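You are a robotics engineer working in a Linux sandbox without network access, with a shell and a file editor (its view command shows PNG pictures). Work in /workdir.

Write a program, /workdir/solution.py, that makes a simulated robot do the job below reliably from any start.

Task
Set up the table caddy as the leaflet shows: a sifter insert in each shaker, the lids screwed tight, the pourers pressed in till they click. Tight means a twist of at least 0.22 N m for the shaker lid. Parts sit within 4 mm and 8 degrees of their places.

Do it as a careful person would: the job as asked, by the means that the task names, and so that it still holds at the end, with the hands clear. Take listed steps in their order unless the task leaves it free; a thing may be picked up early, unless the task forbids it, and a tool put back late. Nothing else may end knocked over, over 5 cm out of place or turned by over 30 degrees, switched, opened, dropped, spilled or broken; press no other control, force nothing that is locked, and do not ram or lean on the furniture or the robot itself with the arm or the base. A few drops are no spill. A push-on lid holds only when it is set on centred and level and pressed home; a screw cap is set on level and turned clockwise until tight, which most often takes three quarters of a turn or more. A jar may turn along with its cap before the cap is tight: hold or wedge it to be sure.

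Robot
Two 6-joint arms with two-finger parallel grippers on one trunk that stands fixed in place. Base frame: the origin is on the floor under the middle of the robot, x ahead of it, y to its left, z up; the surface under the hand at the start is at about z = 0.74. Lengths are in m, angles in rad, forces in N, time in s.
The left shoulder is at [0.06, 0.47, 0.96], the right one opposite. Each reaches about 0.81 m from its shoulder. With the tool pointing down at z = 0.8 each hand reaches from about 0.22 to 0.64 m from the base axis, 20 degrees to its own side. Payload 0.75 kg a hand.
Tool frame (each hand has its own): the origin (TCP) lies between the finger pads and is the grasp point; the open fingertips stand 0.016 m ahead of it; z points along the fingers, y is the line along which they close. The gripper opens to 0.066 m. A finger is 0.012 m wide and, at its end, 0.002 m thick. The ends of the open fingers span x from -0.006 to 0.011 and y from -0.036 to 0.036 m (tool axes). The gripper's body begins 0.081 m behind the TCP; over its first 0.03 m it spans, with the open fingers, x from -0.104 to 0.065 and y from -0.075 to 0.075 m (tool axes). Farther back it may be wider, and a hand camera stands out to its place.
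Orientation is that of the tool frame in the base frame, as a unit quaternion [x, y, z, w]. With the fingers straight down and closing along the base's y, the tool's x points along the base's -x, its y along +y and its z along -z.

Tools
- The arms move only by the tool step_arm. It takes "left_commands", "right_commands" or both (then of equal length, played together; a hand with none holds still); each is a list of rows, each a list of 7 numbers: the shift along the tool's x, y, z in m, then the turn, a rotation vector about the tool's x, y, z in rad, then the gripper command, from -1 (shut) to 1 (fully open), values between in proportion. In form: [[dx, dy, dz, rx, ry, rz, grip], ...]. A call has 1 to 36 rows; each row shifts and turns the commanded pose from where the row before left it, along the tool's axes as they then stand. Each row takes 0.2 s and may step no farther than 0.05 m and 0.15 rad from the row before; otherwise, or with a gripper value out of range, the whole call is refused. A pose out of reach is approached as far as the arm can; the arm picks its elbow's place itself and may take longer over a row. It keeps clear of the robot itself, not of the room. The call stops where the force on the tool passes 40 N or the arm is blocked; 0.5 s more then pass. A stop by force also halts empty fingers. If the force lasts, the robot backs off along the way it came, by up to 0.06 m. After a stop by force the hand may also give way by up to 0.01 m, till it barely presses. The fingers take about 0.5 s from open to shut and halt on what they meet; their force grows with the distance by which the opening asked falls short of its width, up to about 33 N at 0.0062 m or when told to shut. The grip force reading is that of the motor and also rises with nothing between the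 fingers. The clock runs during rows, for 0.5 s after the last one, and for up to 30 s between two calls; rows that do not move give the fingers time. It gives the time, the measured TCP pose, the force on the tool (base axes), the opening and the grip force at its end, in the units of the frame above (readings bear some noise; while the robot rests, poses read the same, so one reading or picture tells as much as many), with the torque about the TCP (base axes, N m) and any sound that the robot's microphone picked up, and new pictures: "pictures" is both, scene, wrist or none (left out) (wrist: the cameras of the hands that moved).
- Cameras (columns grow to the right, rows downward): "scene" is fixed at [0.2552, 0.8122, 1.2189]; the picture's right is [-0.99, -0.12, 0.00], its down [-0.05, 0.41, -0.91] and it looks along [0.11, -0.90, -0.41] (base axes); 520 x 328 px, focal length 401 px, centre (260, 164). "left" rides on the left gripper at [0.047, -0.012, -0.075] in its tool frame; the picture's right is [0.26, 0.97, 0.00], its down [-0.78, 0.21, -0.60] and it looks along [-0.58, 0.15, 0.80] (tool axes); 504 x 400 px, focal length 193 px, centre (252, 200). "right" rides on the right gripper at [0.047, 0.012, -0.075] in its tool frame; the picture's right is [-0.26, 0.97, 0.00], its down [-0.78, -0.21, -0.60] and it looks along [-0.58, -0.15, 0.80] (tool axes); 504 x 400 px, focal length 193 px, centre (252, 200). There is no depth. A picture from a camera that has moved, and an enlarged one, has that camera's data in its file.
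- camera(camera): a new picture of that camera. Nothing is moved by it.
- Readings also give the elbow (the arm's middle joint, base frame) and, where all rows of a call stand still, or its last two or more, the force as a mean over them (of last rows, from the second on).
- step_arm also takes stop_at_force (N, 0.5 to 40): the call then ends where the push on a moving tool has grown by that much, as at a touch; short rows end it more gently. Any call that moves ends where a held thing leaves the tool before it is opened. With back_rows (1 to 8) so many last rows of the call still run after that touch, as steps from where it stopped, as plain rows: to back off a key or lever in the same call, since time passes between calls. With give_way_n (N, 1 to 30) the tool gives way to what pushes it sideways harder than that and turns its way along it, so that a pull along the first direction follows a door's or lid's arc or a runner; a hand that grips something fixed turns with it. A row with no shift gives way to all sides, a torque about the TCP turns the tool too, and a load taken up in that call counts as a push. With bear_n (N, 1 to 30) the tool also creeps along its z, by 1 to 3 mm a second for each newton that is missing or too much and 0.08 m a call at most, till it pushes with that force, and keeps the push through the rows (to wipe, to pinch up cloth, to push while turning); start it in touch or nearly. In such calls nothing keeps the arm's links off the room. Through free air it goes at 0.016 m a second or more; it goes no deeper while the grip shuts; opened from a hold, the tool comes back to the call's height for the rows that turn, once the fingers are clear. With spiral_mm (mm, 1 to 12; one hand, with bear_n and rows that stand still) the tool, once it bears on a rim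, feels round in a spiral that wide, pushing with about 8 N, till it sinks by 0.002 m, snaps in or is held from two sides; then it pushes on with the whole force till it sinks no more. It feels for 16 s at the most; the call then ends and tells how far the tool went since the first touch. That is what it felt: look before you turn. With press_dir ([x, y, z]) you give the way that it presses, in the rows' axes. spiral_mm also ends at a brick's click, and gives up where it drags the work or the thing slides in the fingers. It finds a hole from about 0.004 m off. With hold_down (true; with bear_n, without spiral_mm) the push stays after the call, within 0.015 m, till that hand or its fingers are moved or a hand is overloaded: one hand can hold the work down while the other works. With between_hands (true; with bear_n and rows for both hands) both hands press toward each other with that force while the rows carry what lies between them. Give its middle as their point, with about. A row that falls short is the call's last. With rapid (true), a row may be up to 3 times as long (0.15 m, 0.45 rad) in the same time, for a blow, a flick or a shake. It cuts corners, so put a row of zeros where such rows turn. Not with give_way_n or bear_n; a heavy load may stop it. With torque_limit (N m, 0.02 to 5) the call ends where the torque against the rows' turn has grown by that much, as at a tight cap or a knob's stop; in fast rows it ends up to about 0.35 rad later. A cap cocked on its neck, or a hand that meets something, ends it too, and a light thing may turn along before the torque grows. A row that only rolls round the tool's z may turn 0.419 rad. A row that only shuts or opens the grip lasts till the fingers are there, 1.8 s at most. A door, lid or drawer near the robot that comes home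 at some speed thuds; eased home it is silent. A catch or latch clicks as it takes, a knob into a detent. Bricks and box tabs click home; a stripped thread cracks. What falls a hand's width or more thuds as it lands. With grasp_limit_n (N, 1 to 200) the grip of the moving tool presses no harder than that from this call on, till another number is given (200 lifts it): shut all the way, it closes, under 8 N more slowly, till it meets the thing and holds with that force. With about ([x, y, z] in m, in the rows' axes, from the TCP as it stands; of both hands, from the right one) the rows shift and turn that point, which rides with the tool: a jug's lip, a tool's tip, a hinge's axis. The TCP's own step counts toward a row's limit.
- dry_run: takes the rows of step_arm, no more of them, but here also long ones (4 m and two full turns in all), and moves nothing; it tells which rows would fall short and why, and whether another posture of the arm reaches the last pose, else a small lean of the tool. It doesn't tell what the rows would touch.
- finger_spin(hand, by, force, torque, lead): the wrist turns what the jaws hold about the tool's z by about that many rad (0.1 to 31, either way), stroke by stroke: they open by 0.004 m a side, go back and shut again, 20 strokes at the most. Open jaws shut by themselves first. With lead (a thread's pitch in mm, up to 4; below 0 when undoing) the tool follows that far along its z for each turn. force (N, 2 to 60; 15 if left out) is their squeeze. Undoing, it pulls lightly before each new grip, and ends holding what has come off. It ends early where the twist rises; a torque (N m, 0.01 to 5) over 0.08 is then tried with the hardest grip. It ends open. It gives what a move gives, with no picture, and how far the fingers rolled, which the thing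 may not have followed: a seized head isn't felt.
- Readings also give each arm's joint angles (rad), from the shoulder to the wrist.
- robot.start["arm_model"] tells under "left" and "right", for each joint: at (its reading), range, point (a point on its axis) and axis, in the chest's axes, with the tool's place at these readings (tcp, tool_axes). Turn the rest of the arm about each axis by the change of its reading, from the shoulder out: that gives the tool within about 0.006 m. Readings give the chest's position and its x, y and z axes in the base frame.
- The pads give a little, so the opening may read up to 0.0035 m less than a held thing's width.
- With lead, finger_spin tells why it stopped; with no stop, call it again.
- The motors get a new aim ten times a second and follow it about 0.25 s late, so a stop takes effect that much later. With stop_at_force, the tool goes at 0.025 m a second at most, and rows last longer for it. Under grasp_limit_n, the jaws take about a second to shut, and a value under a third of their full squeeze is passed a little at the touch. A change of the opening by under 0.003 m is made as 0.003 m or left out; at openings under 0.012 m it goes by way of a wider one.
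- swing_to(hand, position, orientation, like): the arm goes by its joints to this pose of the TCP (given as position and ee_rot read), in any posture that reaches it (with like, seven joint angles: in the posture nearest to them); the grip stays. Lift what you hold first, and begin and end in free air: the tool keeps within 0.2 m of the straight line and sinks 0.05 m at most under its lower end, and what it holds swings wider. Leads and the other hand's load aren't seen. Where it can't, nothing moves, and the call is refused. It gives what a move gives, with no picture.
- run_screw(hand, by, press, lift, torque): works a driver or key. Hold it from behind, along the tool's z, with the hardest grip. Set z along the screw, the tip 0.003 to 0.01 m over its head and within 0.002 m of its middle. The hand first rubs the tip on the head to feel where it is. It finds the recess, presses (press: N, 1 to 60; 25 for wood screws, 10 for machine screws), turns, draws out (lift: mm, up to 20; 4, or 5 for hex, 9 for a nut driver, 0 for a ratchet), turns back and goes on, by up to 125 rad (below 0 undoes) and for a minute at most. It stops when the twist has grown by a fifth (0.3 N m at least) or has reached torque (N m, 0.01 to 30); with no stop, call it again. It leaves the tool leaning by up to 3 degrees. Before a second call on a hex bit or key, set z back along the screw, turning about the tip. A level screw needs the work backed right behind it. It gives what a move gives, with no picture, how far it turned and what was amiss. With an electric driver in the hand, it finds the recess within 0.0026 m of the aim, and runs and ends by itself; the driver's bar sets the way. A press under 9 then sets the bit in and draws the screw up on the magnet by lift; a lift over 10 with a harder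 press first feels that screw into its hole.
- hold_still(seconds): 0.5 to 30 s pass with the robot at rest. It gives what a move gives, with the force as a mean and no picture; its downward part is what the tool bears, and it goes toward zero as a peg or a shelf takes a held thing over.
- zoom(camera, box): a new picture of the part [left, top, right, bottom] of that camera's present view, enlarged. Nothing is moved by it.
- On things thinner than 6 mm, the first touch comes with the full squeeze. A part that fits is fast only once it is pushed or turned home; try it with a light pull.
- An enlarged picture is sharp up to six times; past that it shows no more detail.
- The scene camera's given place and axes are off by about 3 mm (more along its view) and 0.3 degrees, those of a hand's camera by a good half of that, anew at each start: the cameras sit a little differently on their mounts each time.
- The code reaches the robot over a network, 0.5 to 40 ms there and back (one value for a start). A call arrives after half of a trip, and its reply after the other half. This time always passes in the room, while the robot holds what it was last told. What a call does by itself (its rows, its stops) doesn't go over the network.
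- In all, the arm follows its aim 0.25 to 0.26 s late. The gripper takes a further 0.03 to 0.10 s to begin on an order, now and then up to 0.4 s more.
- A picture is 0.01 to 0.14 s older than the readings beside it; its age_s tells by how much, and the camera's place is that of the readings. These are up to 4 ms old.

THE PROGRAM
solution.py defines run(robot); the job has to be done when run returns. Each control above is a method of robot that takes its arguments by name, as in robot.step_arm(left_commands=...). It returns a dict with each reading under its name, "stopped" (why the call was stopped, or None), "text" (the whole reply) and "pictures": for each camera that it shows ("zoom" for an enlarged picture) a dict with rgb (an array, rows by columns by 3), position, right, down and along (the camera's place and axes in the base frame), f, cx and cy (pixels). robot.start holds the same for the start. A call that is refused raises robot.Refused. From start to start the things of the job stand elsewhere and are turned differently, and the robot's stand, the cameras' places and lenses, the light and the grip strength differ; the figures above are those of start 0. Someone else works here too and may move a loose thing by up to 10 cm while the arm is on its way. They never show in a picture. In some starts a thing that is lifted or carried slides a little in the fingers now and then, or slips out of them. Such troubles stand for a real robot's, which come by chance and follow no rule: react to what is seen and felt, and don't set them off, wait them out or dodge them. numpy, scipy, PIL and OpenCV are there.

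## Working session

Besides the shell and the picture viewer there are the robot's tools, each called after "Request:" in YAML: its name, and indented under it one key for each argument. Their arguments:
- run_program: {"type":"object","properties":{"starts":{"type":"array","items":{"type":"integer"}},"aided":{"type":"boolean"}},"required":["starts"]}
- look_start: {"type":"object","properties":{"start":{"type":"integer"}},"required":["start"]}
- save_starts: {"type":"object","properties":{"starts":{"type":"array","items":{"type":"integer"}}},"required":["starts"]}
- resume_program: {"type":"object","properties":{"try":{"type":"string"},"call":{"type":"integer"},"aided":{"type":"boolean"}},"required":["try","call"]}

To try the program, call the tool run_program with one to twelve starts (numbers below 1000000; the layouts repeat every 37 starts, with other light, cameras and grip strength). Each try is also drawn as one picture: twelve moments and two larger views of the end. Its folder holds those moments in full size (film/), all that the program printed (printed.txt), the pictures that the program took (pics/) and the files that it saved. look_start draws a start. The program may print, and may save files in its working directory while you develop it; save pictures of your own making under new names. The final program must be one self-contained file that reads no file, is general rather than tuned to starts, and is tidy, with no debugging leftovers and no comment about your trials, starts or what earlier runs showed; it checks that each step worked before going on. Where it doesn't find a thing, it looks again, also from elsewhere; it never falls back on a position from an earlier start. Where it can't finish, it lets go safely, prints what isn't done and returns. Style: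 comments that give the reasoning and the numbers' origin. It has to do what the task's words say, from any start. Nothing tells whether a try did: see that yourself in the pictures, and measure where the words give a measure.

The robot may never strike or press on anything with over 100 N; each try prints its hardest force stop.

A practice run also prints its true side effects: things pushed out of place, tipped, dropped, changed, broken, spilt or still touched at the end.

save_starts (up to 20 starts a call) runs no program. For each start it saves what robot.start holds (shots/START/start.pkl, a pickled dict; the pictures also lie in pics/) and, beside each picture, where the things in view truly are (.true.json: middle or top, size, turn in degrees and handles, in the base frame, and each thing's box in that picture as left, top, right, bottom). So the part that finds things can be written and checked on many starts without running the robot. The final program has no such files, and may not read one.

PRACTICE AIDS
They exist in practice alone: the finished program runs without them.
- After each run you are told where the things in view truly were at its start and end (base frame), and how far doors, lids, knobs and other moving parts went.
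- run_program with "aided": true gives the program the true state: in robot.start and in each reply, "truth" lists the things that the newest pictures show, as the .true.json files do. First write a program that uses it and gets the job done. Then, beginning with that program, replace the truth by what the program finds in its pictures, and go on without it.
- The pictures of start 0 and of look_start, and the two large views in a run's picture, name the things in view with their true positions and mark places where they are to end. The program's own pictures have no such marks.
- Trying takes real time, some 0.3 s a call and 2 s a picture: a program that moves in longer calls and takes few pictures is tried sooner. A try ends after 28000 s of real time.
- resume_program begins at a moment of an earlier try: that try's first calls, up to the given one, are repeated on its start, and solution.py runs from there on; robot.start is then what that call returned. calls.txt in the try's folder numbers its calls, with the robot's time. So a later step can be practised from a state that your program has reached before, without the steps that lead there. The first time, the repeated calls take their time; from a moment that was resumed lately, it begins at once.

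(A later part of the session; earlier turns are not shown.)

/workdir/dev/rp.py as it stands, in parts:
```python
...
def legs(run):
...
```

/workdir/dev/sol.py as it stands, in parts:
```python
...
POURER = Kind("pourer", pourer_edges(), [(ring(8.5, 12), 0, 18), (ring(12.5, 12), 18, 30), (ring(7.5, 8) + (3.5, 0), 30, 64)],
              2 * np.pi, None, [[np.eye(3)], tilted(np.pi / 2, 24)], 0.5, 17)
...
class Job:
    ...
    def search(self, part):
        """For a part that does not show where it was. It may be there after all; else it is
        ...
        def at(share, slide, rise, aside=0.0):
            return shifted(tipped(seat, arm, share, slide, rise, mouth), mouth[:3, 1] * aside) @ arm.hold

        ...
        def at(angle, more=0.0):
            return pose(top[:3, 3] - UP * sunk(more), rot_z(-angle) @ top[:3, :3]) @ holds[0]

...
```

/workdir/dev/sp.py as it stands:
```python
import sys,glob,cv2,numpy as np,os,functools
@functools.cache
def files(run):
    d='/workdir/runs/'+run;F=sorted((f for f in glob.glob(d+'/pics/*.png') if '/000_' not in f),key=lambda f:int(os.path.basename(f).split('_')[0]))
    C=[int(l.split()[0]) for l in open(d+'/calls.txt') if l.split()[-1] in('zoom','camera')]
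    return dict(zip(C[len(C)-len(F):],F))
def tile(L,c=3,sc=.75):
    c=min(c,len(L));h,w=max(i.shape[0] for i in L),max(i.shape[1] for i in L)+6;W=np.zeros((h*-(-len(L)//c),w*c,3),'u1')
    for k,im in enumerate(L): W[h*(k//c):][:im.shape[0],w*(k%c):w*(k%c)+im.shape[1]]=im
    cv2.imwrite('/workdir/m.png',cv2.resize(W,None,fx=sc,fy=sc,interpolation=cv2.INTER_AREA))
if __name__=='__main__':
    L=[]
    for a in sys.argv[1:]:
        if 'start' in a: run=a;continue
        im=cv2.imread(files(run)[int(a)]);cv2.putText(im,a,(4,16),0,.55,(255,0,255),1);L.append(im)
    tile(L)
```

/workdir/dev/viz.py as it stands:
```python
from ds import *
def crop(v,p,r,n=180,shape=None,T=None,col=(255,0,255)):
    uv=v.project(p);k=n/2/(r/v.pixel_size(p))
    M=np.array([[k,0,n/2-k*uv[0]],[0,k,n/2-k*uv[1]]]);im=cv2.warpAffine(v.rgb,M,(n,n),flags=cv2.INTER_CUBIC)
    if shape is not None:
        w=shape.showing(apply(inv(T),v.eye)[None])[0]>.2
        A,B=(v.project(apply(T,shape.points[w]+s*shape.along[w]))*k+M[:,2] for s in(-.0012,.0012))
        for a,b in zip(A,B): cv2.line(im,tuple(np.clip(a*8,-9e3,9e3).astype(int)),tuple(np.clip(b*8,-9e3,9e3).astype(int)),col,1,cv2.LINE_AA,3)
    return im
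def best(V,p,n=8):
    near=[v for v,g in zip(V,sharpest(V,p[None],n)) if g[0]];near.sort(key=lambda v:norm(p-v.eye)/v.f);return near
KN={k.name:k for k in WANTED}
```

View /workdir/runs/049_start176/film.png

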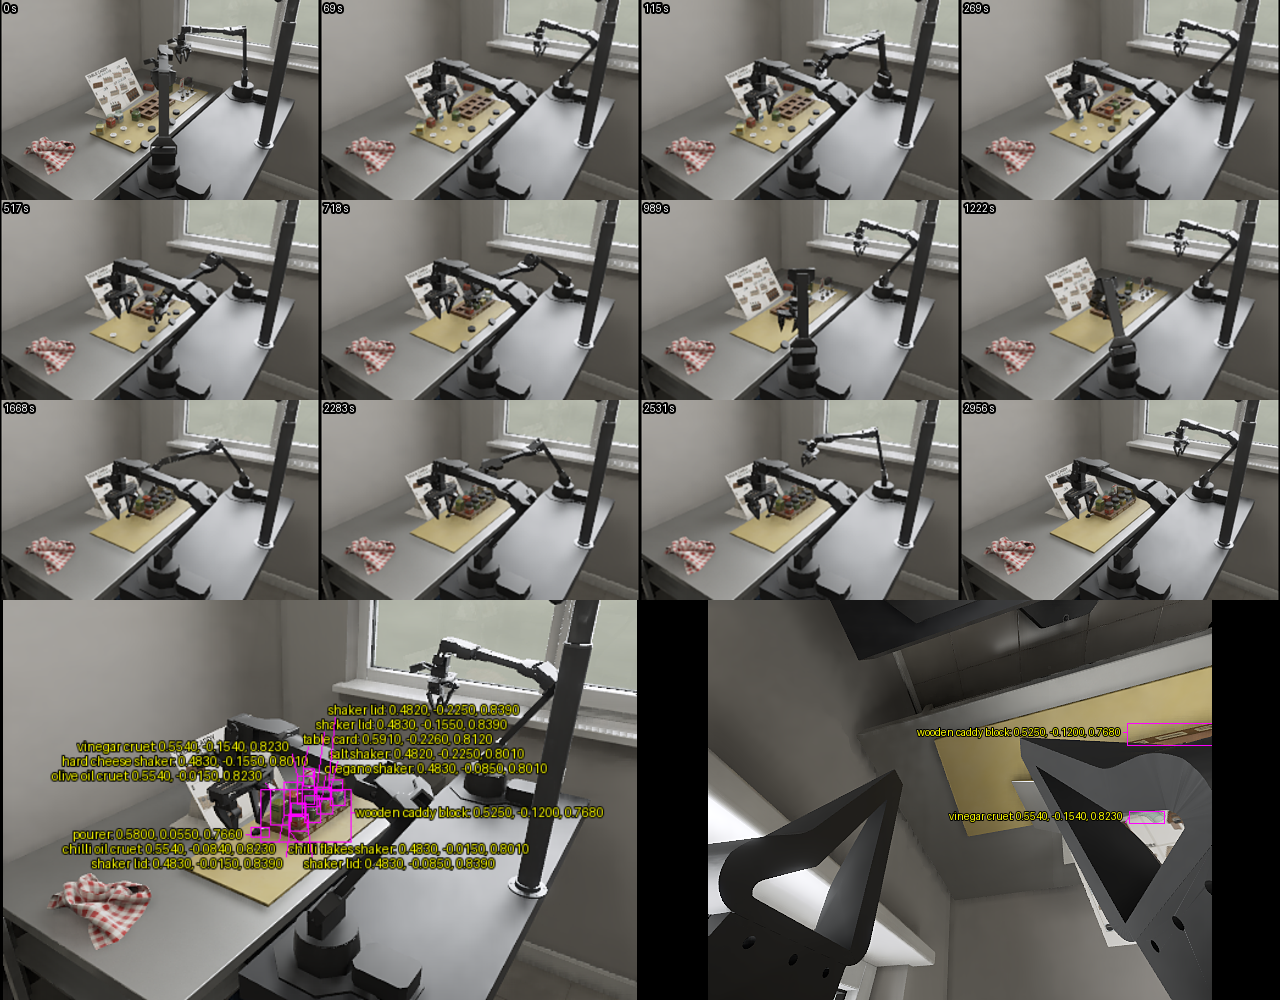

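```bash
cd /workdir; awk '$1+0>=1265 && $1+0<=1370' runs/049_start176/log.txt | grep -v " way \|ck cpu" | cut -c1-200; echo; awk '$1+0>=1340 && $1+0<=1400' runs/049_start181/log.txt | grep -v " way \|ck cpu" | cut -c1-200; echo;  awk '$1+0>=1715' runs/049_start181/log.txt | grep -v " way \|ck cpu" | cut -c1-200; grep -n "LEG pourer" runs/049*/log.txt | cut -c10-150
```

```text
1266 1590 votes 1.719 [0.9] 0.7962
1266 1590 confirm pourer 0.6765 [-0.7 0.3 -0.6 0.0 0.0 0.3]
1269 1593 votes 1.719 [0.5 1.1] 0.8838
1269 1593 confirm pourer 0.6698 [0.2 0.1 -0.4 -0.0 -0.0 0.9]
1271 1595 at [-0.8 -1.4 -0.8 0.4 -0.0 0.0]
1273 1597 grip 0.0225 0.0242 [1.8 0.3 0.5 -0.3 -0.2 0.3]
1279 1605 held 0.4291 [3.8 0.3 2.4 0.5 -3.7 0.7] 0.0233
1281 1606 caddy 0.4711 [-0.4 0.0 1.3 0.0 -0.2 -0.2]
1283 1608  dip [0.0 0.1 -0.9 0.0 0.3 0.1] -0.7117
1285 1610  up [0.6 1.4 -5.4]
1286 1611  in [0.6 1.9 -6.6] [-13.8, -12.9, 3.4]
1287 1613  wiggle [-0.4 1.9 -6.7]
1288 1614  in [-0.0 2.1 -7.1] [2.6, 1.6, 7.5]
1289 1616  wiggle [0.4 2.3 -7.9]
1290 1617  press 4 [1.3 3.6 6.8 0.7 -0.6 0.1] None
1291 1617  press 10 [1.7 4.0 6.0 1.0 -0.8 0.0] None
1292 1618  press 16 [0.8 4.0 5.8 0.9 -0.7 0.5] None
1293 1619  press 22 [0.5 3.2 2.2 0.6 -0.4 0.5] None
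1294 1620  press 28 [-0.1 2.7 0.1 0.3 -0.1 0.5] None
1296 1622 !! step_arm None thud
1298 1624 LEG pourer right 0.3938 0.0242 0.024 0.6 [0.556 -0.014 0.902] olive oil [0.556 -0.014 0.866]
1302 1627 votes -139.2 [-139.5] 0.05686
1302 1627 confirm pourer 0.2097 [-2.4 0.8 0.5 0.0 0.0 -0.8]
1302 1627 TROUBLE the pourer has moved
1332 1663 still pourer 0.2284
1332 1663 faint pourer 1.03 [0.582 0.060 0.767]
1346 1687 faint pourer 0.7186 [0.574 0.032 0.768]
1359 1704 REFOUND pourer [0.582 0.059 0.766] [0.026 0.073 -0.137] 0.03895
1359 1704 LEG pourer right 2.564 0.0242 0.024 0.6 [0.425 -0.399 0.789] olive oil [0.556 -0.014 0.866]
1365 1716 votes 63.6 [64.1] 0.2596
1365 1716 confirm pourer 0.05492 [1.9 -3.2 -0.1 0.0 0.0 -0.2]
1365 1716 TROUBLE the pourer has moved

1341 1640 LEG pourer right 0.28 0.0242 0.024 0.6 [0.566 -0.060 0.902] vinegar [0.566 -0.060 0.866]
1345 1643 votes -1.719 [-2.3] 0.5457
1345 1643 confirm pourer 0.4372 [-1.1 2.2 0.7 -0.0 -0.0 0.2]
1348 1645 votes -79.07 [-79.4 -78.6] 0.5157
1348 1645 confirm pourer 0.525 [-1.2 -0.1 0.2 -0.0 -0.0 -4.5]
1348 1645 TROUBLE the pourer needs another grasp
1352 1649 LEG pourer right 2.126 0.0242 0.024 0.6 [0.564 -0.058 0.903] vinegar [0.566 -0.060 0.866]
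1356 1652 votes -3.438 [-2.2] 0.4729
1356 1652 confirm pourer 0.4073 [-0.1 2.8 -0.0 -0.0 -0.0 -3.2]
1359 1654 votes -6.875 [-11.8 -5.8] 0.4772
1359 1654 confirm pourer 0.4338 [-0.9 1.6 0.1 -0.0 0.0 -4.5]
1361 1657 at [-1.6 1.4 1.5 -0.0 -0.3 0.1]
1363 1658 grip 0.0244 0.0242 [3.1 0.9 -0.5 0.1 -0.6 -0.1]
1369 1666 held 0.3632 [1.5 -0.5 3.9 -1.4 -1.7 -1.9] 0.0244
1371 1667 caddy 0.5119 [-0.2 0.2 1.2 0.4 -0.3 0.6]
1373 1669  dip [1.0 1.3 3.8 0.4 -0.5 0.1] 0.7015
1375 1671  up [0.6 1.1 -6.7]
1376 1672  in [1.1 1.2 -8.5] [8.9, 4.2, 8.6]
1377 1672  in [1.6 2.6 -9.0] [15.6, 8.9, 11.6]
1378 1675  wiggle [1.6 3.6 -8.2]
1379 1675  press 4 [2.0 3.6 8.9 1.0 -1.0 0.4] None
1380 1676  press 10 [2.4 3.1 8.7 0.8 -1.0 0.3] None
1381 1677  press 16 [4.3 -0.0 4.1 0.2 -0.7 0.1] None
1382 1678  press 22 [5.5 -0.9 3.1 0.2 -0.8 0.2] None
1383 1678 !! step_arm stopped in row 1 (right hand): the force on the tool passed its limit at 40 N (the readings are from after the stop); the commanded pose is now the measured one None
1387 1682 LEG pourer right 0.28 0.0242 0.024 0.6 [0.567 -0.060 0.902] vinegar [0.567 -0.060 0.866]
1391 1687 votes -99.69 [-97.2] 0.541
1391 1687 confirm pourer 0.176 [-2.3 2.5 0.2 0.0 0.0 4.7]
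1391 1687 TROUBLE the pourer has moved

1723 2038 found 20 []
1723 2038 REFOUND pourer [0.646 -0.031 0.767] [0.079 0.028 -0.135] 0.008781
1927 2212 found 20 []
start171/log.txt:510:1235 1509 LEG pourer right 4.7 0.0242 0.024 0.3 [0.426 -0.227 0.790] None [0.389 -0.040 0.754]
start171/log.txt:525:1262 1540 LEG pourer left 0.16 0.0242 0.024 0.45 [0.388 -0.040 0.786] olive oil [0.553 0.089 0.866]
start171/log.txt:552:1311 1604 LEG pourer right 4.232 0.0242 0.024 0.6 [0.426 -0.367 0.790] chilli oil [0.553 0.019 0.866]
start171/log.txt:593:1390 1716 LEG pourer right 2.12 0.0242 0.024 0.6 [0.426 -0.297 0.791] vinegar [0.554 -0.051 0.866]
start171/log.txt:599:1394 1721 LEG pourer right 2.396 0.0242 0.024 0.6 [0.419 -0.305 0.789] vinegar [0.554 -0.051 0.866]
start172/log.txt:459:1116 1415 LEG pourer right 4.789 0.0242 0.024 0.3 [0.430 -0.299 0.789] None [0.389 0.001 0.754]
start172/log.txt:473:1141 1442 LEG pourer left 0.2531 0.0242 0.024 0.45 [0.386 -0.001 0.786] olive oil [0.557 0.088 0.866]
start172/log.txt:500:1190 1508 LEG pourer right 4.469 0.0242 0.024 0.6 [0.430 -0.228 0.789] chilli oil [0.557 0.018 0.866]
start172/log.txt:530:1241 1578 LEG pourer right 2.969 0.0242 0.024 0.45 [0.431 -0.369 0.789] vinegar [0.558 -0.051 0.866]
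start173/log.txt:470:1150 1428 LEG pourer right 1.719 0.0242 0.024 0.45 [0.376 -0.232 0.790] olive oil [0.552 -0.058 0.866]
start173/log.txt:510:1228 1526 LEG pourer right 1.54 0.0242 0.024 0.3 [0.375 -0.372 0.791] chilli oil [0.482 -0.056 0.866]
start173/log.txt:550:1305 1625 LEG pourer right 1.54 0.0242 0.024 0.3 [0.376 -0.302 0.790] vinegar [0.412 -0.054 0.866]
start174/log.txt:442:1080 1334 LEG pourer right 4.954 0.0242 0.024 0.6 [0.383 -0.298 0.790] chilli oil [0.509 0.020 0.866]
start174/log.txt:448:1084 1340 LEG pourer right 4.954 0.0242 0.024 0.6 [0.382 -0.228 0.790] chilli oil [0.509 0.020 0.866]
start174/log.txt:464:1113 1369 LEG pourer left 0.169 0.0242 0.024 0.45 [0.509 0.019 0.902] olive oil [0.508 0.089 0.866]
start174/log.txt:493:1162 1435 LEG pourer right 3.581 0.0242 0.024 -0.6 [0.381 -0.298 0.789] chilli oil [0.509 0.020 0.866]
start174/log.txt:529:1232 1524 LEG pourer right 2.098 0.0242 0.024 0.45 [0.384 -0.369 0.790] vinegar [0.509 -0.051 0.866]
start175/log.txt:572:1387 1799 LEG pourer right 5.031 0.0242 0.024 0.45 [0.435 -0.279 0.790] None [0.401 0.071 0.754]
start175/log.txt:587:1414 1831 LEG pourer left 0.5673 0.0242 0.024 0.6 [0.403 0.069 0.786] olive oil [0.569 0.036 0.866]
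start175/log.txt:627:1495 1947 LEG pourer right 1.803 0.0242 0.024 0.6 [0.434 -0.419 0.790] chilli oil [0.568 -0.034 0.866]
start175/log.txt:633:1500 1952 LEG pourer right 2.725 0.0242 0.024 0.6 [0.435 -0.349 0.790] chilli oil [0.568 -0.034 0.866]
start175/log.txt:660:1547 2014 LEG pourer right 2.391 0.0242 0.024 -0.45 [0.432 -0.420 0.790] vinegar [0.568 -0.103 0.866]
start176/log.txt:529:1262 1584 LEG pourer right 2.313 0.0242 0.024 0.6 [0.424 -0.469 0.790] olive oil [0.556 -0.014 0.866]
start176/log.txt:553:1298 1624 LEG pourer right 0.3938 0.0242 0.024 0.6 [0.556 -0.014 0.902] olive oil [0.556 -0.014 0.866]
start176/log.txt:576:1359 1704 LEG pourer right 2.564 0.0242 0.024 0.6 [0.425 -0.399 0.789] olive oil [0.556 -0.014 0.866]
start176/log.txt:632:1619 1947 LEG pourer right 2.73 0.0242 0.024 0.6 [0.425 -0.329 0.790] olive oil [0.556 -0.014 0.866]
start176/log.txt:707:1937 2303 LEG pourer right 15.43 0.0242 0.024 1.35 [0.483 -0.278 0.770] None [0.612 -0.367 0.767]
start177/log.txt:435:1062 1376 LEG pourer right 1.784 0.0242 0.024 0.6 [0.378 -0.231 0.791] olive oil [0.551 -0.020 0.866]
start177/log.txt:442:1068 1387 LEG pourer right 1.786 0.0242 0.024 0.6 [0.378 -0.301 0.791] olive oil [0.551 -0.020 0.866]
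start177/log.txt:448:1073 1392 LEG pourer right 1.786 0.0242 0.024 0.6 [0.377 -0.372 0.790] olive oil [0.551 -0.020 0.866]
start177/log.txt:476:1123 1451 LEG pourer right 2.045 0.0242 0.024 0.45 [0.377 -0.231 0.789] chilli oil [0.486 -0.045 0.866]
start177/log.txt:515:1200 1546 LEG pourer right 1.901 0.0242 0.024 0.15 [0.377 -0.302 0.790] vinegar [0.420 -0.069 0.866]
start178/log.txt:447:1095 1411 LEG pourer right 3.089 0.0242 0.024 0.6 [0.377 -0.354 0.790] olive oil [0.509 0.033 0.866]
start178/log.txt:453:1099 1417 LEG pourer right 3.993 0.0242 0.024 -0.6 [0.374 -0.353 0.789] olive oil [0.509 0.033 0.866]
start178/log.txt:491:1173 1522 LEG pourer right 2.147 0.0242 0.024 0.6 [0.377 -0.284 0.790] chilli oil [0.508 -0.038 0.866]
start178/log.txt:527:1242 1604 LEG pourer right 1.757 0.0242 0.024 0.45 [0.376 -0.424 0.790] vinegar [0.508 -0.108 0.866]
start179/log.txt:522:1258 1625 LEG pourer right 2.228 0.0242 0.024 0.45 [0.374 -0.471 0.791] olive oil [0.508 -0.017 0.866]
start179/log.txt:559:1329 1708 LEG pourer right 1.816 0.0242 0.024 0.6 [0.375 -0.401 0.790] chilli oil [0.507 -0.086 0.866]
start179/log.txt:585:1374 1755 LEG pourer right 1.587 0.0242 0.024 0.3 [0.376 -0.331 0.790] vinegar [0.507 -0.155 0.866]
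start180/log.txt:468:1134 1438 LEG pourer right 4.956 0.0242 0.024 0.6 [0.374 -0.231 0.790] chilli oil [0.505 0.015 0.866]
start180/log.txt:476:1146 1451 LEG pourer right 4.956 0.0242 0.024 0.6 [0.375 -0.302 0.790] chilli oil [0.505 0.015 0.866]
start180/log.txt:482:1150 1455 LEG pourer right 5.05 0.0242 0.024 0.6 [0.375 -0.372 0.790] chilli oil [0.505 0.015 0.866]
start180/log.txt:498:1180 1485 LEG pourer left 0.1663 0.0242 0.024 0.45 [0.504 0.015 0.902] olive oil [0.503 0.085 0.866]
start180/log.txt:539:1258 1600 LEG pourer right 3.228 0.0242 0.024 -0.6 [0.374 -0.231 0.789] chilli oil [0.503 0.014 0.866]
start180/log.txt:576:1331 1699 LEG pourer right 2.537 0.0242 0.024 0.3 [0.374 -0.302 0.789] vinegar [0.504 -0.055 0.866]
start181/log.txt:481:1150 1404 LEG pourer right 4.965 0.0242 0.024 0.45 [0.473 -0.301 0.789] None [0.421 0.065 0.754]
start181/log.txt:495:1177 1434 LEG pourer left 0.78 0.0242 0.024 0.6 [0.426 0.064 0.786] olive oil [0.574 0.079 0.866]
start181/log.txt:535:1256 1539 LEG pourer right 3.677 0.0242 0.024 0.75 [0.473 -0.230 0.789] chilli oil [0.570 0.009 0.866]
start181/log.txt:564:1305 1602 LEG pourer right 1.871 0.0242 0.024 0.6 [0.472 -0.371 0.790] vinegar [0.566 -0.060 0.866]
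start181/log.txt:587:1341 1640 LEG pourer right 0.28 0.0242 0.024 0.6 [0.566 -0.060 0.902] vinegar [0.566 -0.060 0.866]
start181/log.txt:595:1352 1649 LEG pourer right 2.126 0.0242 0.024 0.6 [0.564 -0.058 0.903] vinegar [0.566 -0.060 0.866]
start181/log.txt:617:1387 1682 LEG pourer right 0.28 0.0242 0.024 0.6 [0.567 -0.060 0.902] vinegar [0.567 -0.060 0.866]
start182/log.txt:545:1297 1634 LEG pourer right 4.962 0.0242 0.024 0.6 [0.379 -0.231 0.791] chilli oil [0.507 0.017 0.866]
start182/log.txt:552:1303 1646 LEG pourer right 4.962 0.0242 0.024 0.6 [0.379 -0.301 0.791] chilli oil [0.507 0.017 0.866]
start182/log.txt:558:1308 1650 LEG pourer right 5.05 0.0242 0.024 0.6 [0.378 -0.230 0.789] chilli oil [0.507 0.017 0.866]
start182/log.txt:574:1341 1703 LEG pourer left 0.1718 0.0242 0.024 0.45 [0.507 0.017 0.902] olive oil [0.506 0.087 0.866]
start182/log.txt:602:1389 1766 LEG pourer right 3.473 0.0242 0.024 -0.6 [0.378 -0.301 0.789] chilli oil [0.506 0.016 0.866]
start182/log.txt:638:1459 1854 LEG pourer right 2.057 0.0242 0.024 0.45 [0.379 -0.371 0.791] vinegar [0.509 -0.054 0.866]
```

```bash
cd /workdir; awk '$1+0>=1305 && $1+0<=1341' runs/049_start181/log.txt | grep -v " way \|ck cpu" | cut -c1-200; cd dev; python3 sp.py 049_start176 1269 1279 1281 1302 1365 049_start181 1322 1345 1348 1369
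```

```text
1305 1602 votes 3.438 [0.8 2.2 1.9] 0.8275
1305 1602 POINT chilli oil 0.6763 -1.864 right
1305 1602 LEG pourer right 1.871 0.0242 0.024 0.6 [0.472 -0.371 0.790] vinegar [0.566 -0.060 0.866]
1309 1608 votes -3.438 [1.0] 0.5293
1309 1608 confirm pourer 0.5948 [-1.2 -0.5 -1.3 0.0 -0.0 0.9]
1312 1610 votes -5.157 [0.1 -0.6] 0.713
1312 1610 confirm pourer 0.6122 [0.3 0.6 -0.5 0.0 -0.0 0.7]
1314 1612 at [0.6 -1.3 0.1 0.2 0.2 0.1]
1316 1614 grip 0.0224 0.0242 [1.2 -0.5 -0.6 -0.1 -0.1 0.1]
1322 1621 held 0.3067 [1.6 1.4 1.1 1.5 0.2 0.8] 0.0232
1324 1622 caddy 0.5624 [-0.7 -1.1 1.0 0.5 -0.5 0.1]
1326 1624  dip [-0.4 1.7 2.9 0.7 -0.1 0.0] -0.9811
1328 1626  up [2.0 1.8 -1.1]
1329 1627  in [2.8 3.3 -4.2] [-9.5, -6.2, 4.2]
1330 1629  wiggle [2.9 3.2 -7.3]
1331 1630  in [3.4 4.6 -8.6] [11.3, 8.8, 9.3]
1332 1632  wiggle [2.7 3.1 -8.1]
1333 1632  press 4 [3.0 3.8 9.0 1.0 -0.7 -0.2] None
1334 1633  press 10 [3.2 3.9 8.1 0.9 -0.7 -0.2] None
1335 1634  press 16 [3.3 4.0 7.6 0.9 -0.7 -0.2] None
1336 1635  press 22 [3.0 3.9 7.2 0.9 -0.6 -0.3] None
1337 1636  press 28 [2.7 3.6 6.0 0.4 -0.8 -0.0] None
1341 1640 LEG pourer right 0.28 0.0242 0.024 0.6 [0.566 -0.060 0.902] vinegar [0.566 -0.060 0.866]
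```

View /workdir/m.png

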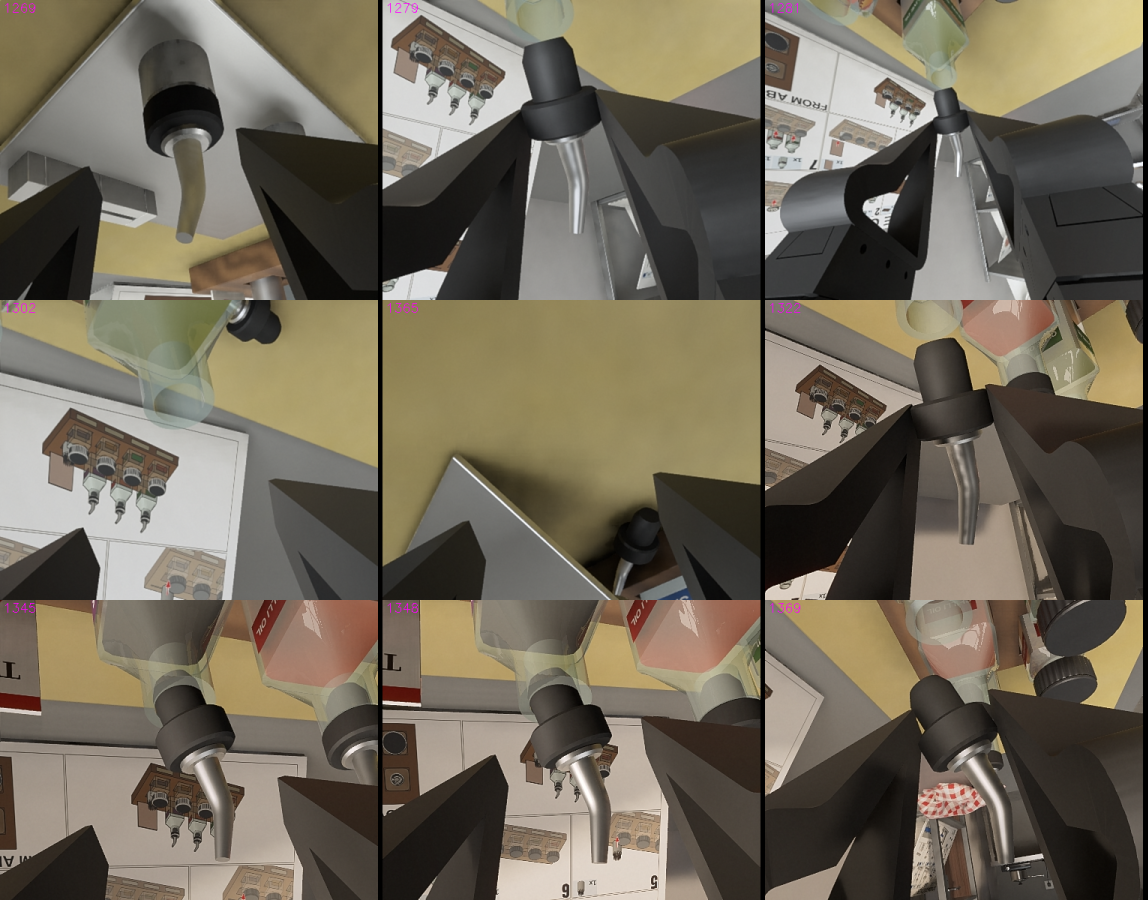

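```bash
cd /workdir/dev; cat > t91.py <<'EOF'
from rp import *
import glob
for d in sorted(glob.glob('/workdir/runs/04[379]_*')):
  run=os.path.basename(d)
  for L in legs(run):
    if L['kind'] is not POURER: continue
    ev=L['ev'];g=[e for e in ev if e[1]=='grip']
    if not g: continue
    k=next((i for i,e in enumerate(ev) if e[1] in('POINT',)),len(ev));ev=ev[:k]
    h=[e for e in ev if e[1]=='held'];at=[e for e in ev if e[1]=='at' and e[0]<g[0][0]]
    ins=[re.search(r'\[(.*?)\]',e[2]).group(1).split()[2] for e in ev if e[1] in('in','wiggle')]
    pr=[e for e in ev if e[1]=='press'];sn=any('snap' in e[2] for e in ev)
    print(run[1:3],run[9:],g[0][0],L['arm'][0],'%5.2f'%L['lean'],'z%.3f'%L['p'][2],(L['seat'] or '')[:4],'at',' '.join(at[-1][2].split()[3:6]),'gap',g[0][2].split()[3],'|',(h[0][2].split()[3][:4]+' '+h[0][2].split()[-1]+' '+' '.join(h[0][2].split()[4:10])) if h else '-','|',ins[-1] if ins else '',len(ins),len(pr),'ok' if sn else '--','T' if any(e[1]=='TROUBLE' for e in ev) else '')
EOF
python3 t91.py > /tmp/p.txt; wc -l /tmp/p.txt; awk '{for(i=1;i<=NF;i++) if($i=="gap") g=$(i+1); if(g>0.019) print}' /tmp/p.txt
```

```text
120 /tmp/p.txt
43 147 1136 l  0.45 z0.902 oliv at [-0.2 -0.7 0.5 gap 0.0234 | 0.56 0.0234 [-0.8 1.5 -0.3 -0.5 -0.0 0.5] | -15.0 2 3 ok 
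43 148 1130 r  0.60 z0.790 vine at [0.5 -0.1 -1.2 gap 0.0202 | 0.59 0.0234 [-0.2 -0.6 -1.0 0.1 0.0 0.1] | -15.1 2 3 ok 
43 150 1130 l  0.30 z0.902 chil at [-1.5 1.4 -0.2 gap 0.0234 | 0.41 0.0234 [-0.3 -1.0 -0.0 -0.2 0.4 0.4] | -12.6 2 3 ok 
43 150 1199 l  0.30 z0.902 vine at [-0.7 -1.9 0.4 gap 0.0234 | 0.57 0.0234 [-0.1 -0.1 -0.4 -0.3 0.2 0.2] | -13.8 2 3 ok 
43 151 1744 r  0.60 z0.790 None at [-0.2 -0.2 0.4 gap 0.0223 | - |  0 0 -- T
43 151 2112 r  0.45 z0.790 vine at [-0.5 -1.2 0.3 gap 0.0223 | 0.57 0.0232 [0.7 0.5 -0.8 1.0 0.5 1.1] | -15.5 2 4 ok 
43 152 1017 r  0.60 z0.790 chil at [-0.5 -1.6 -0.7 gap 0.0219 | 0.46 0.0232 [-1.2 0.2 1.2 0.0 -1.1 -0.3] | -14.4 2 0 -- 
43 152 1045 l  0.45 z0.902 oliv at [-1.1 -0.9 -0.6 gap 0.0235 | 0.51 0.0235 [1.1 -1.2 -0.5 -0.9 -0.0 -0.1] | -13.7 2 4 ok 
43 153 1107 r  0.45 z0.791 oliv at [0.6 -0.4 0.1 gap 0.0221 | 0.51 0.0234 [0.4 0.2 -1.2 1.5 0.7 1.9] | -13.0 2 4 ok 
43 153 1142 r  0.60 z0.789 chil at [0.1 -1.0 -0.6 gap 0.0221 | 0.55 0.0234 [-0.4 0.4 0.6 -1.7 -0.7 -1.7] | -14.1 2 4 ok 
43 158 1127 r  0.60 z0.790 chil at [0.7 0.4 0.8 gap 0.0224 | 0.55 0.0234 [1.9 -0.1 -0.6 0.9 0.5 0.5] | -15.6 2 5 -- 
43 158 1159 r  0.60 z0.902 chil at [-0.6 -0.1 0.0 gap 0.0234 | 0.53 0.0234 [0.8 -0.3 -0.9 -0.1 -0.1 -0.2] | -12.5 2 4 ok 
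47 161 1232 r  0.60 z0.790 chil at [-0.7 -1.9 -0.2 gap 0.0222 | 0.53 0.0234 [1.4 0.8 -0.7 1.3 0.7 0.9] | -16.4 4 3 ok 
47 163 1048 l  0.45 z0.902 oliv at [-0.9 0.5 -0.7 gap 0.0232 | 0.54 0.0232 [1.1 -0.6 -0.5 0.1 0.3 0.5] | -14.3 3 3 ok 
47 166 1163 r  0.60 z0.790 oliv at [0.2 -0.9 -1.7 gap 0.0205 | 0.54 0.0234 [-0.3 0.1 -1.3 -1.8 -0.6 -2.0] | -13.6 4 3 ok 
47 166 1244 r  0.45 z0.790 chil at [-0.4 1.2 -0.1 gap 0.0205 | 0.57 0.0234 [-0.4 0.3 -0.5 -2.5 0.2 -3.3] | -12.7 2 4 ok 
47 166 1342 r  0.30 z0.789 vine at [-0.7 -0.6 -0.3 gap 0.0199 | 0.57 0.0234 [1.7 0.4 -0.9 -0.5 0.3 -1.6] | -13.3 2 3 ok 
47 167 1013 r  0.60 z0.790 chil at [0.2 -0.5 -0.3 gap 0.0221 | 0.53 0.0232 [-0.6 -0.5 0.8 -1.9 -1.2 -1.5] | -15.1 2 0 -- 
47 167 1044 l  0.45 z0.902 oliv at [-0.9 0.9 0.0 gap 0.0232 | 0.59 0.0232 [1.0 -0.9 -0.2 -0.3 0.0 -0.3] | -13.4 2 3 ok 
47 167 1091 r  0.60 z0.790 chil at [-1.3 -0.5 -0.5 gap 0.0221 | 0.48 0.0232 [0.1 -1.0 -1.7 -0.8 0.3 -1.4] | -14.5 2 3 ok 
47 169 1287 r  0.60 z0.790 chil at [0.1 0.0 -0.1 gap 0.0197 | 0.51 0.0234 [-0.9 -0.6 0.8 0.2 -0.8 -0.1] | -10.9 2 0 -- 
47 169 1318 l  0.45 z0.902 oliv at [-1.4 0.7 -1.0 gap 0.0234 | 0.51 0.0234 [0.1 -0.8 0.1 -0.0 0.1 -0.4] | -10.7 2 4 ok 
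49 171 1324 r  0.60 z0.790 chil at [0.0 -1.1 -0.9 gap 0.0223 | 0.46 0.0234 [1.6 0.6 0.3 1.2 1.3 0.6] | -13.6 2 3 ok 
49 174 1126 l  0.45 z0.902 oliv at [-0.9 -0.2 -0.1 gap 0.0235 | 0.49 0.0235 [-0.3 0.3 -0.1 -0.2 -0.0 0.5] | -12.5 2 4 ok 
49 175 1512 r  0.60 z0.790 chil at [0.6 -1.4 -1.1 gap 0.0208 | 0.49 0.0233 [1.5 0.7 -0.8 -0.4 0.0 -0.2] | -15.2 2 3 ok 
49 176 1273 r  0.60 z0.790 oliv at [-0.8 -1.4 -0.8 gap 0.0225 | 0.42 0.0233 [3.8 0.3 2.4 0.5 -3.7 0.7] | -7.9 4 5 -- 
49 179 1270 r  0.45 z0.791 oliv at [1.2 -0.6 -0.8 gap 0.0218 | 0.50 0.023 [-0.4 0.1 -0.8 0.7 -0.1 1.0] | -12.9 2 4 ok 
49 179 1340 r  0.60 z0.790 chil at [0.2 0.5 -0.1 gap 0.0221 | 0.52 0.023 [0.1 0.0 -0.7 -1.0 -0.1 -1.4] | -14.8 2 3 ok 
49 179 1385 r  0.30 z0.790 vine at [-0.1 0.2 0.8 gap 0.0224 | 0.56 0.023 [0.7 -0.1 -0.9 -0.2 -0.1 -0.8] | -12.5 2 4 ok 
49 180 1193 l  0.45 z0.902 oliv at [-1.2 -0.7 -0.5 gap 0.0236 | 0.56 0.0236 [-0.6 1.0 0.5 -0.4 -0.4 0.1] | -12.8 2 4 ok 
49 181 1162 r  0.45 z0.789 None at [-0.8 0.3 -0.0 gap 0.0192 | 0.53 0.0156 [-0.6 1.0 -0.3 0.4 -0.0 0.8] |  0 0 -- 
49 181 1267 r  0.75 z0.789 chil at [0.5 0.0 -1.0 gap 0.0224 | 0.52 0.0234 [1.1 1.0 1.1 -0.8 0.3 -0.6] | -15.4 2 4 ok 
49 181 1316 r  0.60 z0.790 vine at [0.6 -1.3 0.1 gap 0.0224 | 0.30 0.0232 [1.6 1.4 1.1 1.5 0.2 0.8] | -8.1 4 5 -- 
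49 181 1363 r  0.60 z0.903 vine at [-1.6 1.4 1.5 gap 0.0244 | 0.36 0.0244 [1.5 -0.5 3.9 -1.4 -1.7 -1.9] | -8.2 3 4 -- 
49 182 1354 l  0.45 z0.902 oliv at [-0.5 0.6 0.4 gap 0.0235 | 0.46 0.0235 [0.9 -0.7 -1.2 0.0 0.2 -0.0] | -14.3 2 3 ok 
```

```bash
cd /workdir/dev; awk '{for(i=1;i<=NF;i++) if($i=="gap") g=$(i+1); if(g<=0.019) print}' /tmp/p.txt | awk '{print $1,$2,$3,$4,$5,$6,$7,$13,$15,$16,$(NF-4),$(NF-3),$(NF-2),$(NF-1),$NF}' | column -c 200 | cut -c1-200 | head -50; python3 - <<'EOF'
from rp import *
# overlay of the held model in the two failures and two good ones
L=[]
for run,c,armn,gap in [('049_start176',1279,1,.0233),('049_start181',1322,1,.0232),('049_start181',1273,1,.0234),('049_start179',1346,1,.023)]:
    F=files(run);c=min(F,key=lambda k:abs(k-c));im=cv2.imread(F[c]);cv2.putText(im,str(c),(4,16),0,.55,(255,0,255),1);L.append(im)
tile(L,2,1.1)
EOF
```

```text
bash: column: command not found
```

View /workdir/m.png

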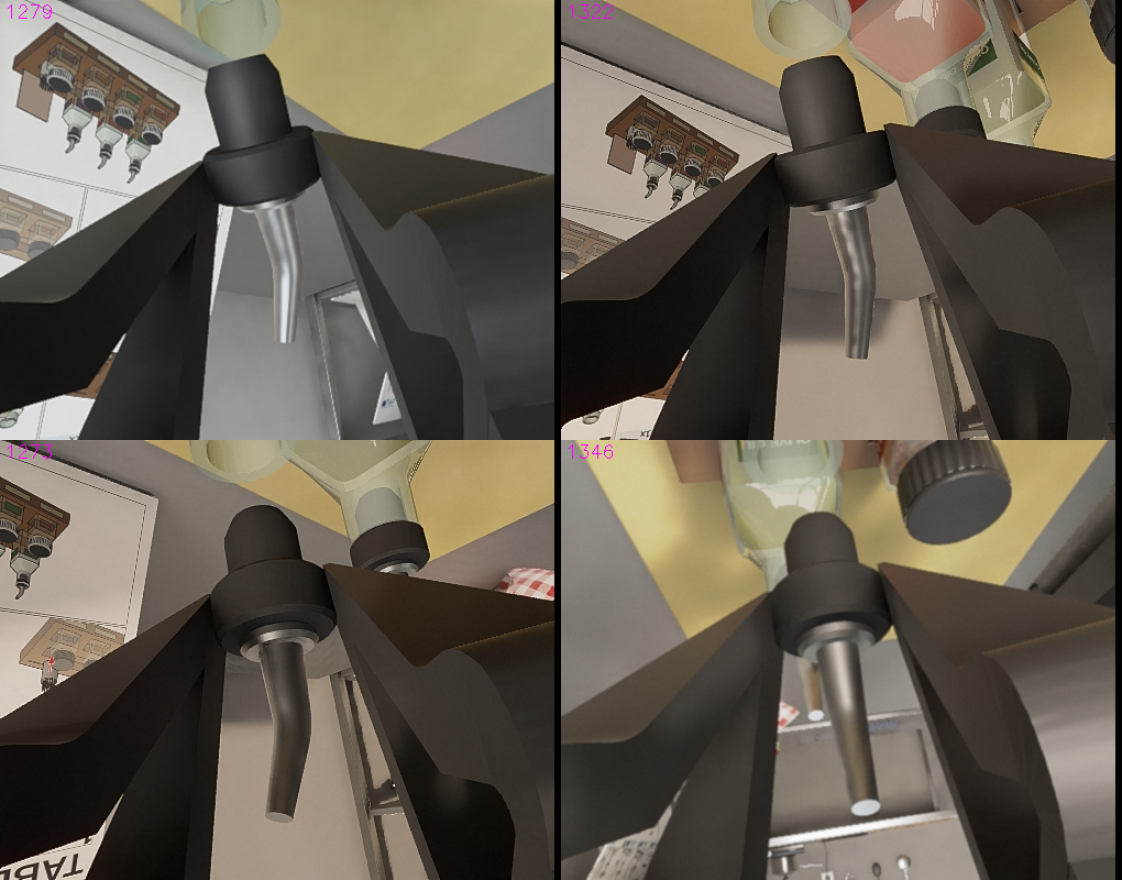

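```bash
cd /workdir/dev; python3 - <<'EOF'
import re,collections,numpy as np
D=collections.defaultdict(list)
for l in open('/tmp/p.txt'):
    w=l.split();lean=float(w[4]);z=float(w[5][1:]);g=float(w[w.index('gap')+1])
    m=re.search(r'\| (\S+) (\S+) \[(.*?)\]',l)
    where='tray' if 0.788<z<0.8 else 'board' if z<0.788 else 'cruet'
    D[where,lean].append((g,float(m.group(1)) if m else 0,float(m.group(2)) if m else 0,'ok' in l))
for k in sorted(D):
    a=np.array(D[k]);print(k,len(a),'hard',(a[:,0]>.0175).sum(),'gaps',np.sort(a[:,0]*1e3).round(0).astype(int),'heldgap>.02',(a[:,2]>.02).sum(),'match',a[:,1].min(),np.median(a[:,1]))
EOF
python3 sp.py 049_start176 1305 1306 1307 1312 1313 1314 1319 1326 1327
```

```text
('board', 0.45) 4 hard 0 gaps [15 16 16 16] heldgap>.02 4 match 0.45 0.56
('board', 0.6) 3 hard 0 gaps [15 16 16] heldgap>.02 3 match 0.53 0.53
('cruet', 0.3) 2 hard 2 gaps [23 23] heldgap>.02 2 match 0.41 0.49
('cruet', 0.45) 8 hard 8 gaps [23 23 23 23 24 24 24 24] heldgap>.02 8 match 0.46 0.525
('cruet', 0.6) 2 hard 2 gaps [23 24] heldgap>.02 2 match 0.36 0.445
('tray', -0.6) 6 hard 0 gaps [15 15 15 15 16 16] heldgap>.02 6 match 0.53 0.685
('tray', -0.45) 1 hard 0 gaps [15] heldgap>.02 1 match 0.67 0.67
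('tray', -0.0) 1 hard 0 gaps [16] heldgap>.02 1 match 0.52 0.52
('tray', 0.15) 2 hard 0 gaps [16 16] heldgap>.02 2 match 0.52 0.565
('tray', 0.3) 30 hard 4 gaps [15 15 15 16 16 16 16 16 16 16 16 16 16 16 16 16 16 16 16 16 16 16 16 16
 16 16 19 19 20 22] heldgap>.02 26 match 0.43 0.51
('tray', 0.45) 27 hard 5 gaps [15 15 15 15 15 15 15 16 16 16 16 16 16 16 16 16 16 16 16 16 16 17 19 20
 22 22 22] heldgap>.02 25 match 0.44 0.54
('tray', 0.6) 33 hard 17 gaps [15 15 15 15 16 16 16 16 16 16 16 16 16 16 16 17 18 19 20 20 20 21 22 22
 22 22 22 22 22 22 22 22 22] heldgap>.02 31 match 0.0 0.51
('tray', 0.75) 1 hard 1 gaps [22] heldgap>.02 1 match 0.52 0.52
  File "/workdir/dev/sp.py", line 15, in <module>
    im=cv2.imread(files(run)[int(a)]);cv2.putText(im,a,(4,16),0,.55,(255,0,255),1);L.append(im)
                  ~~~~~~~~~~^^^^^^^^
KeyError: 1305
```

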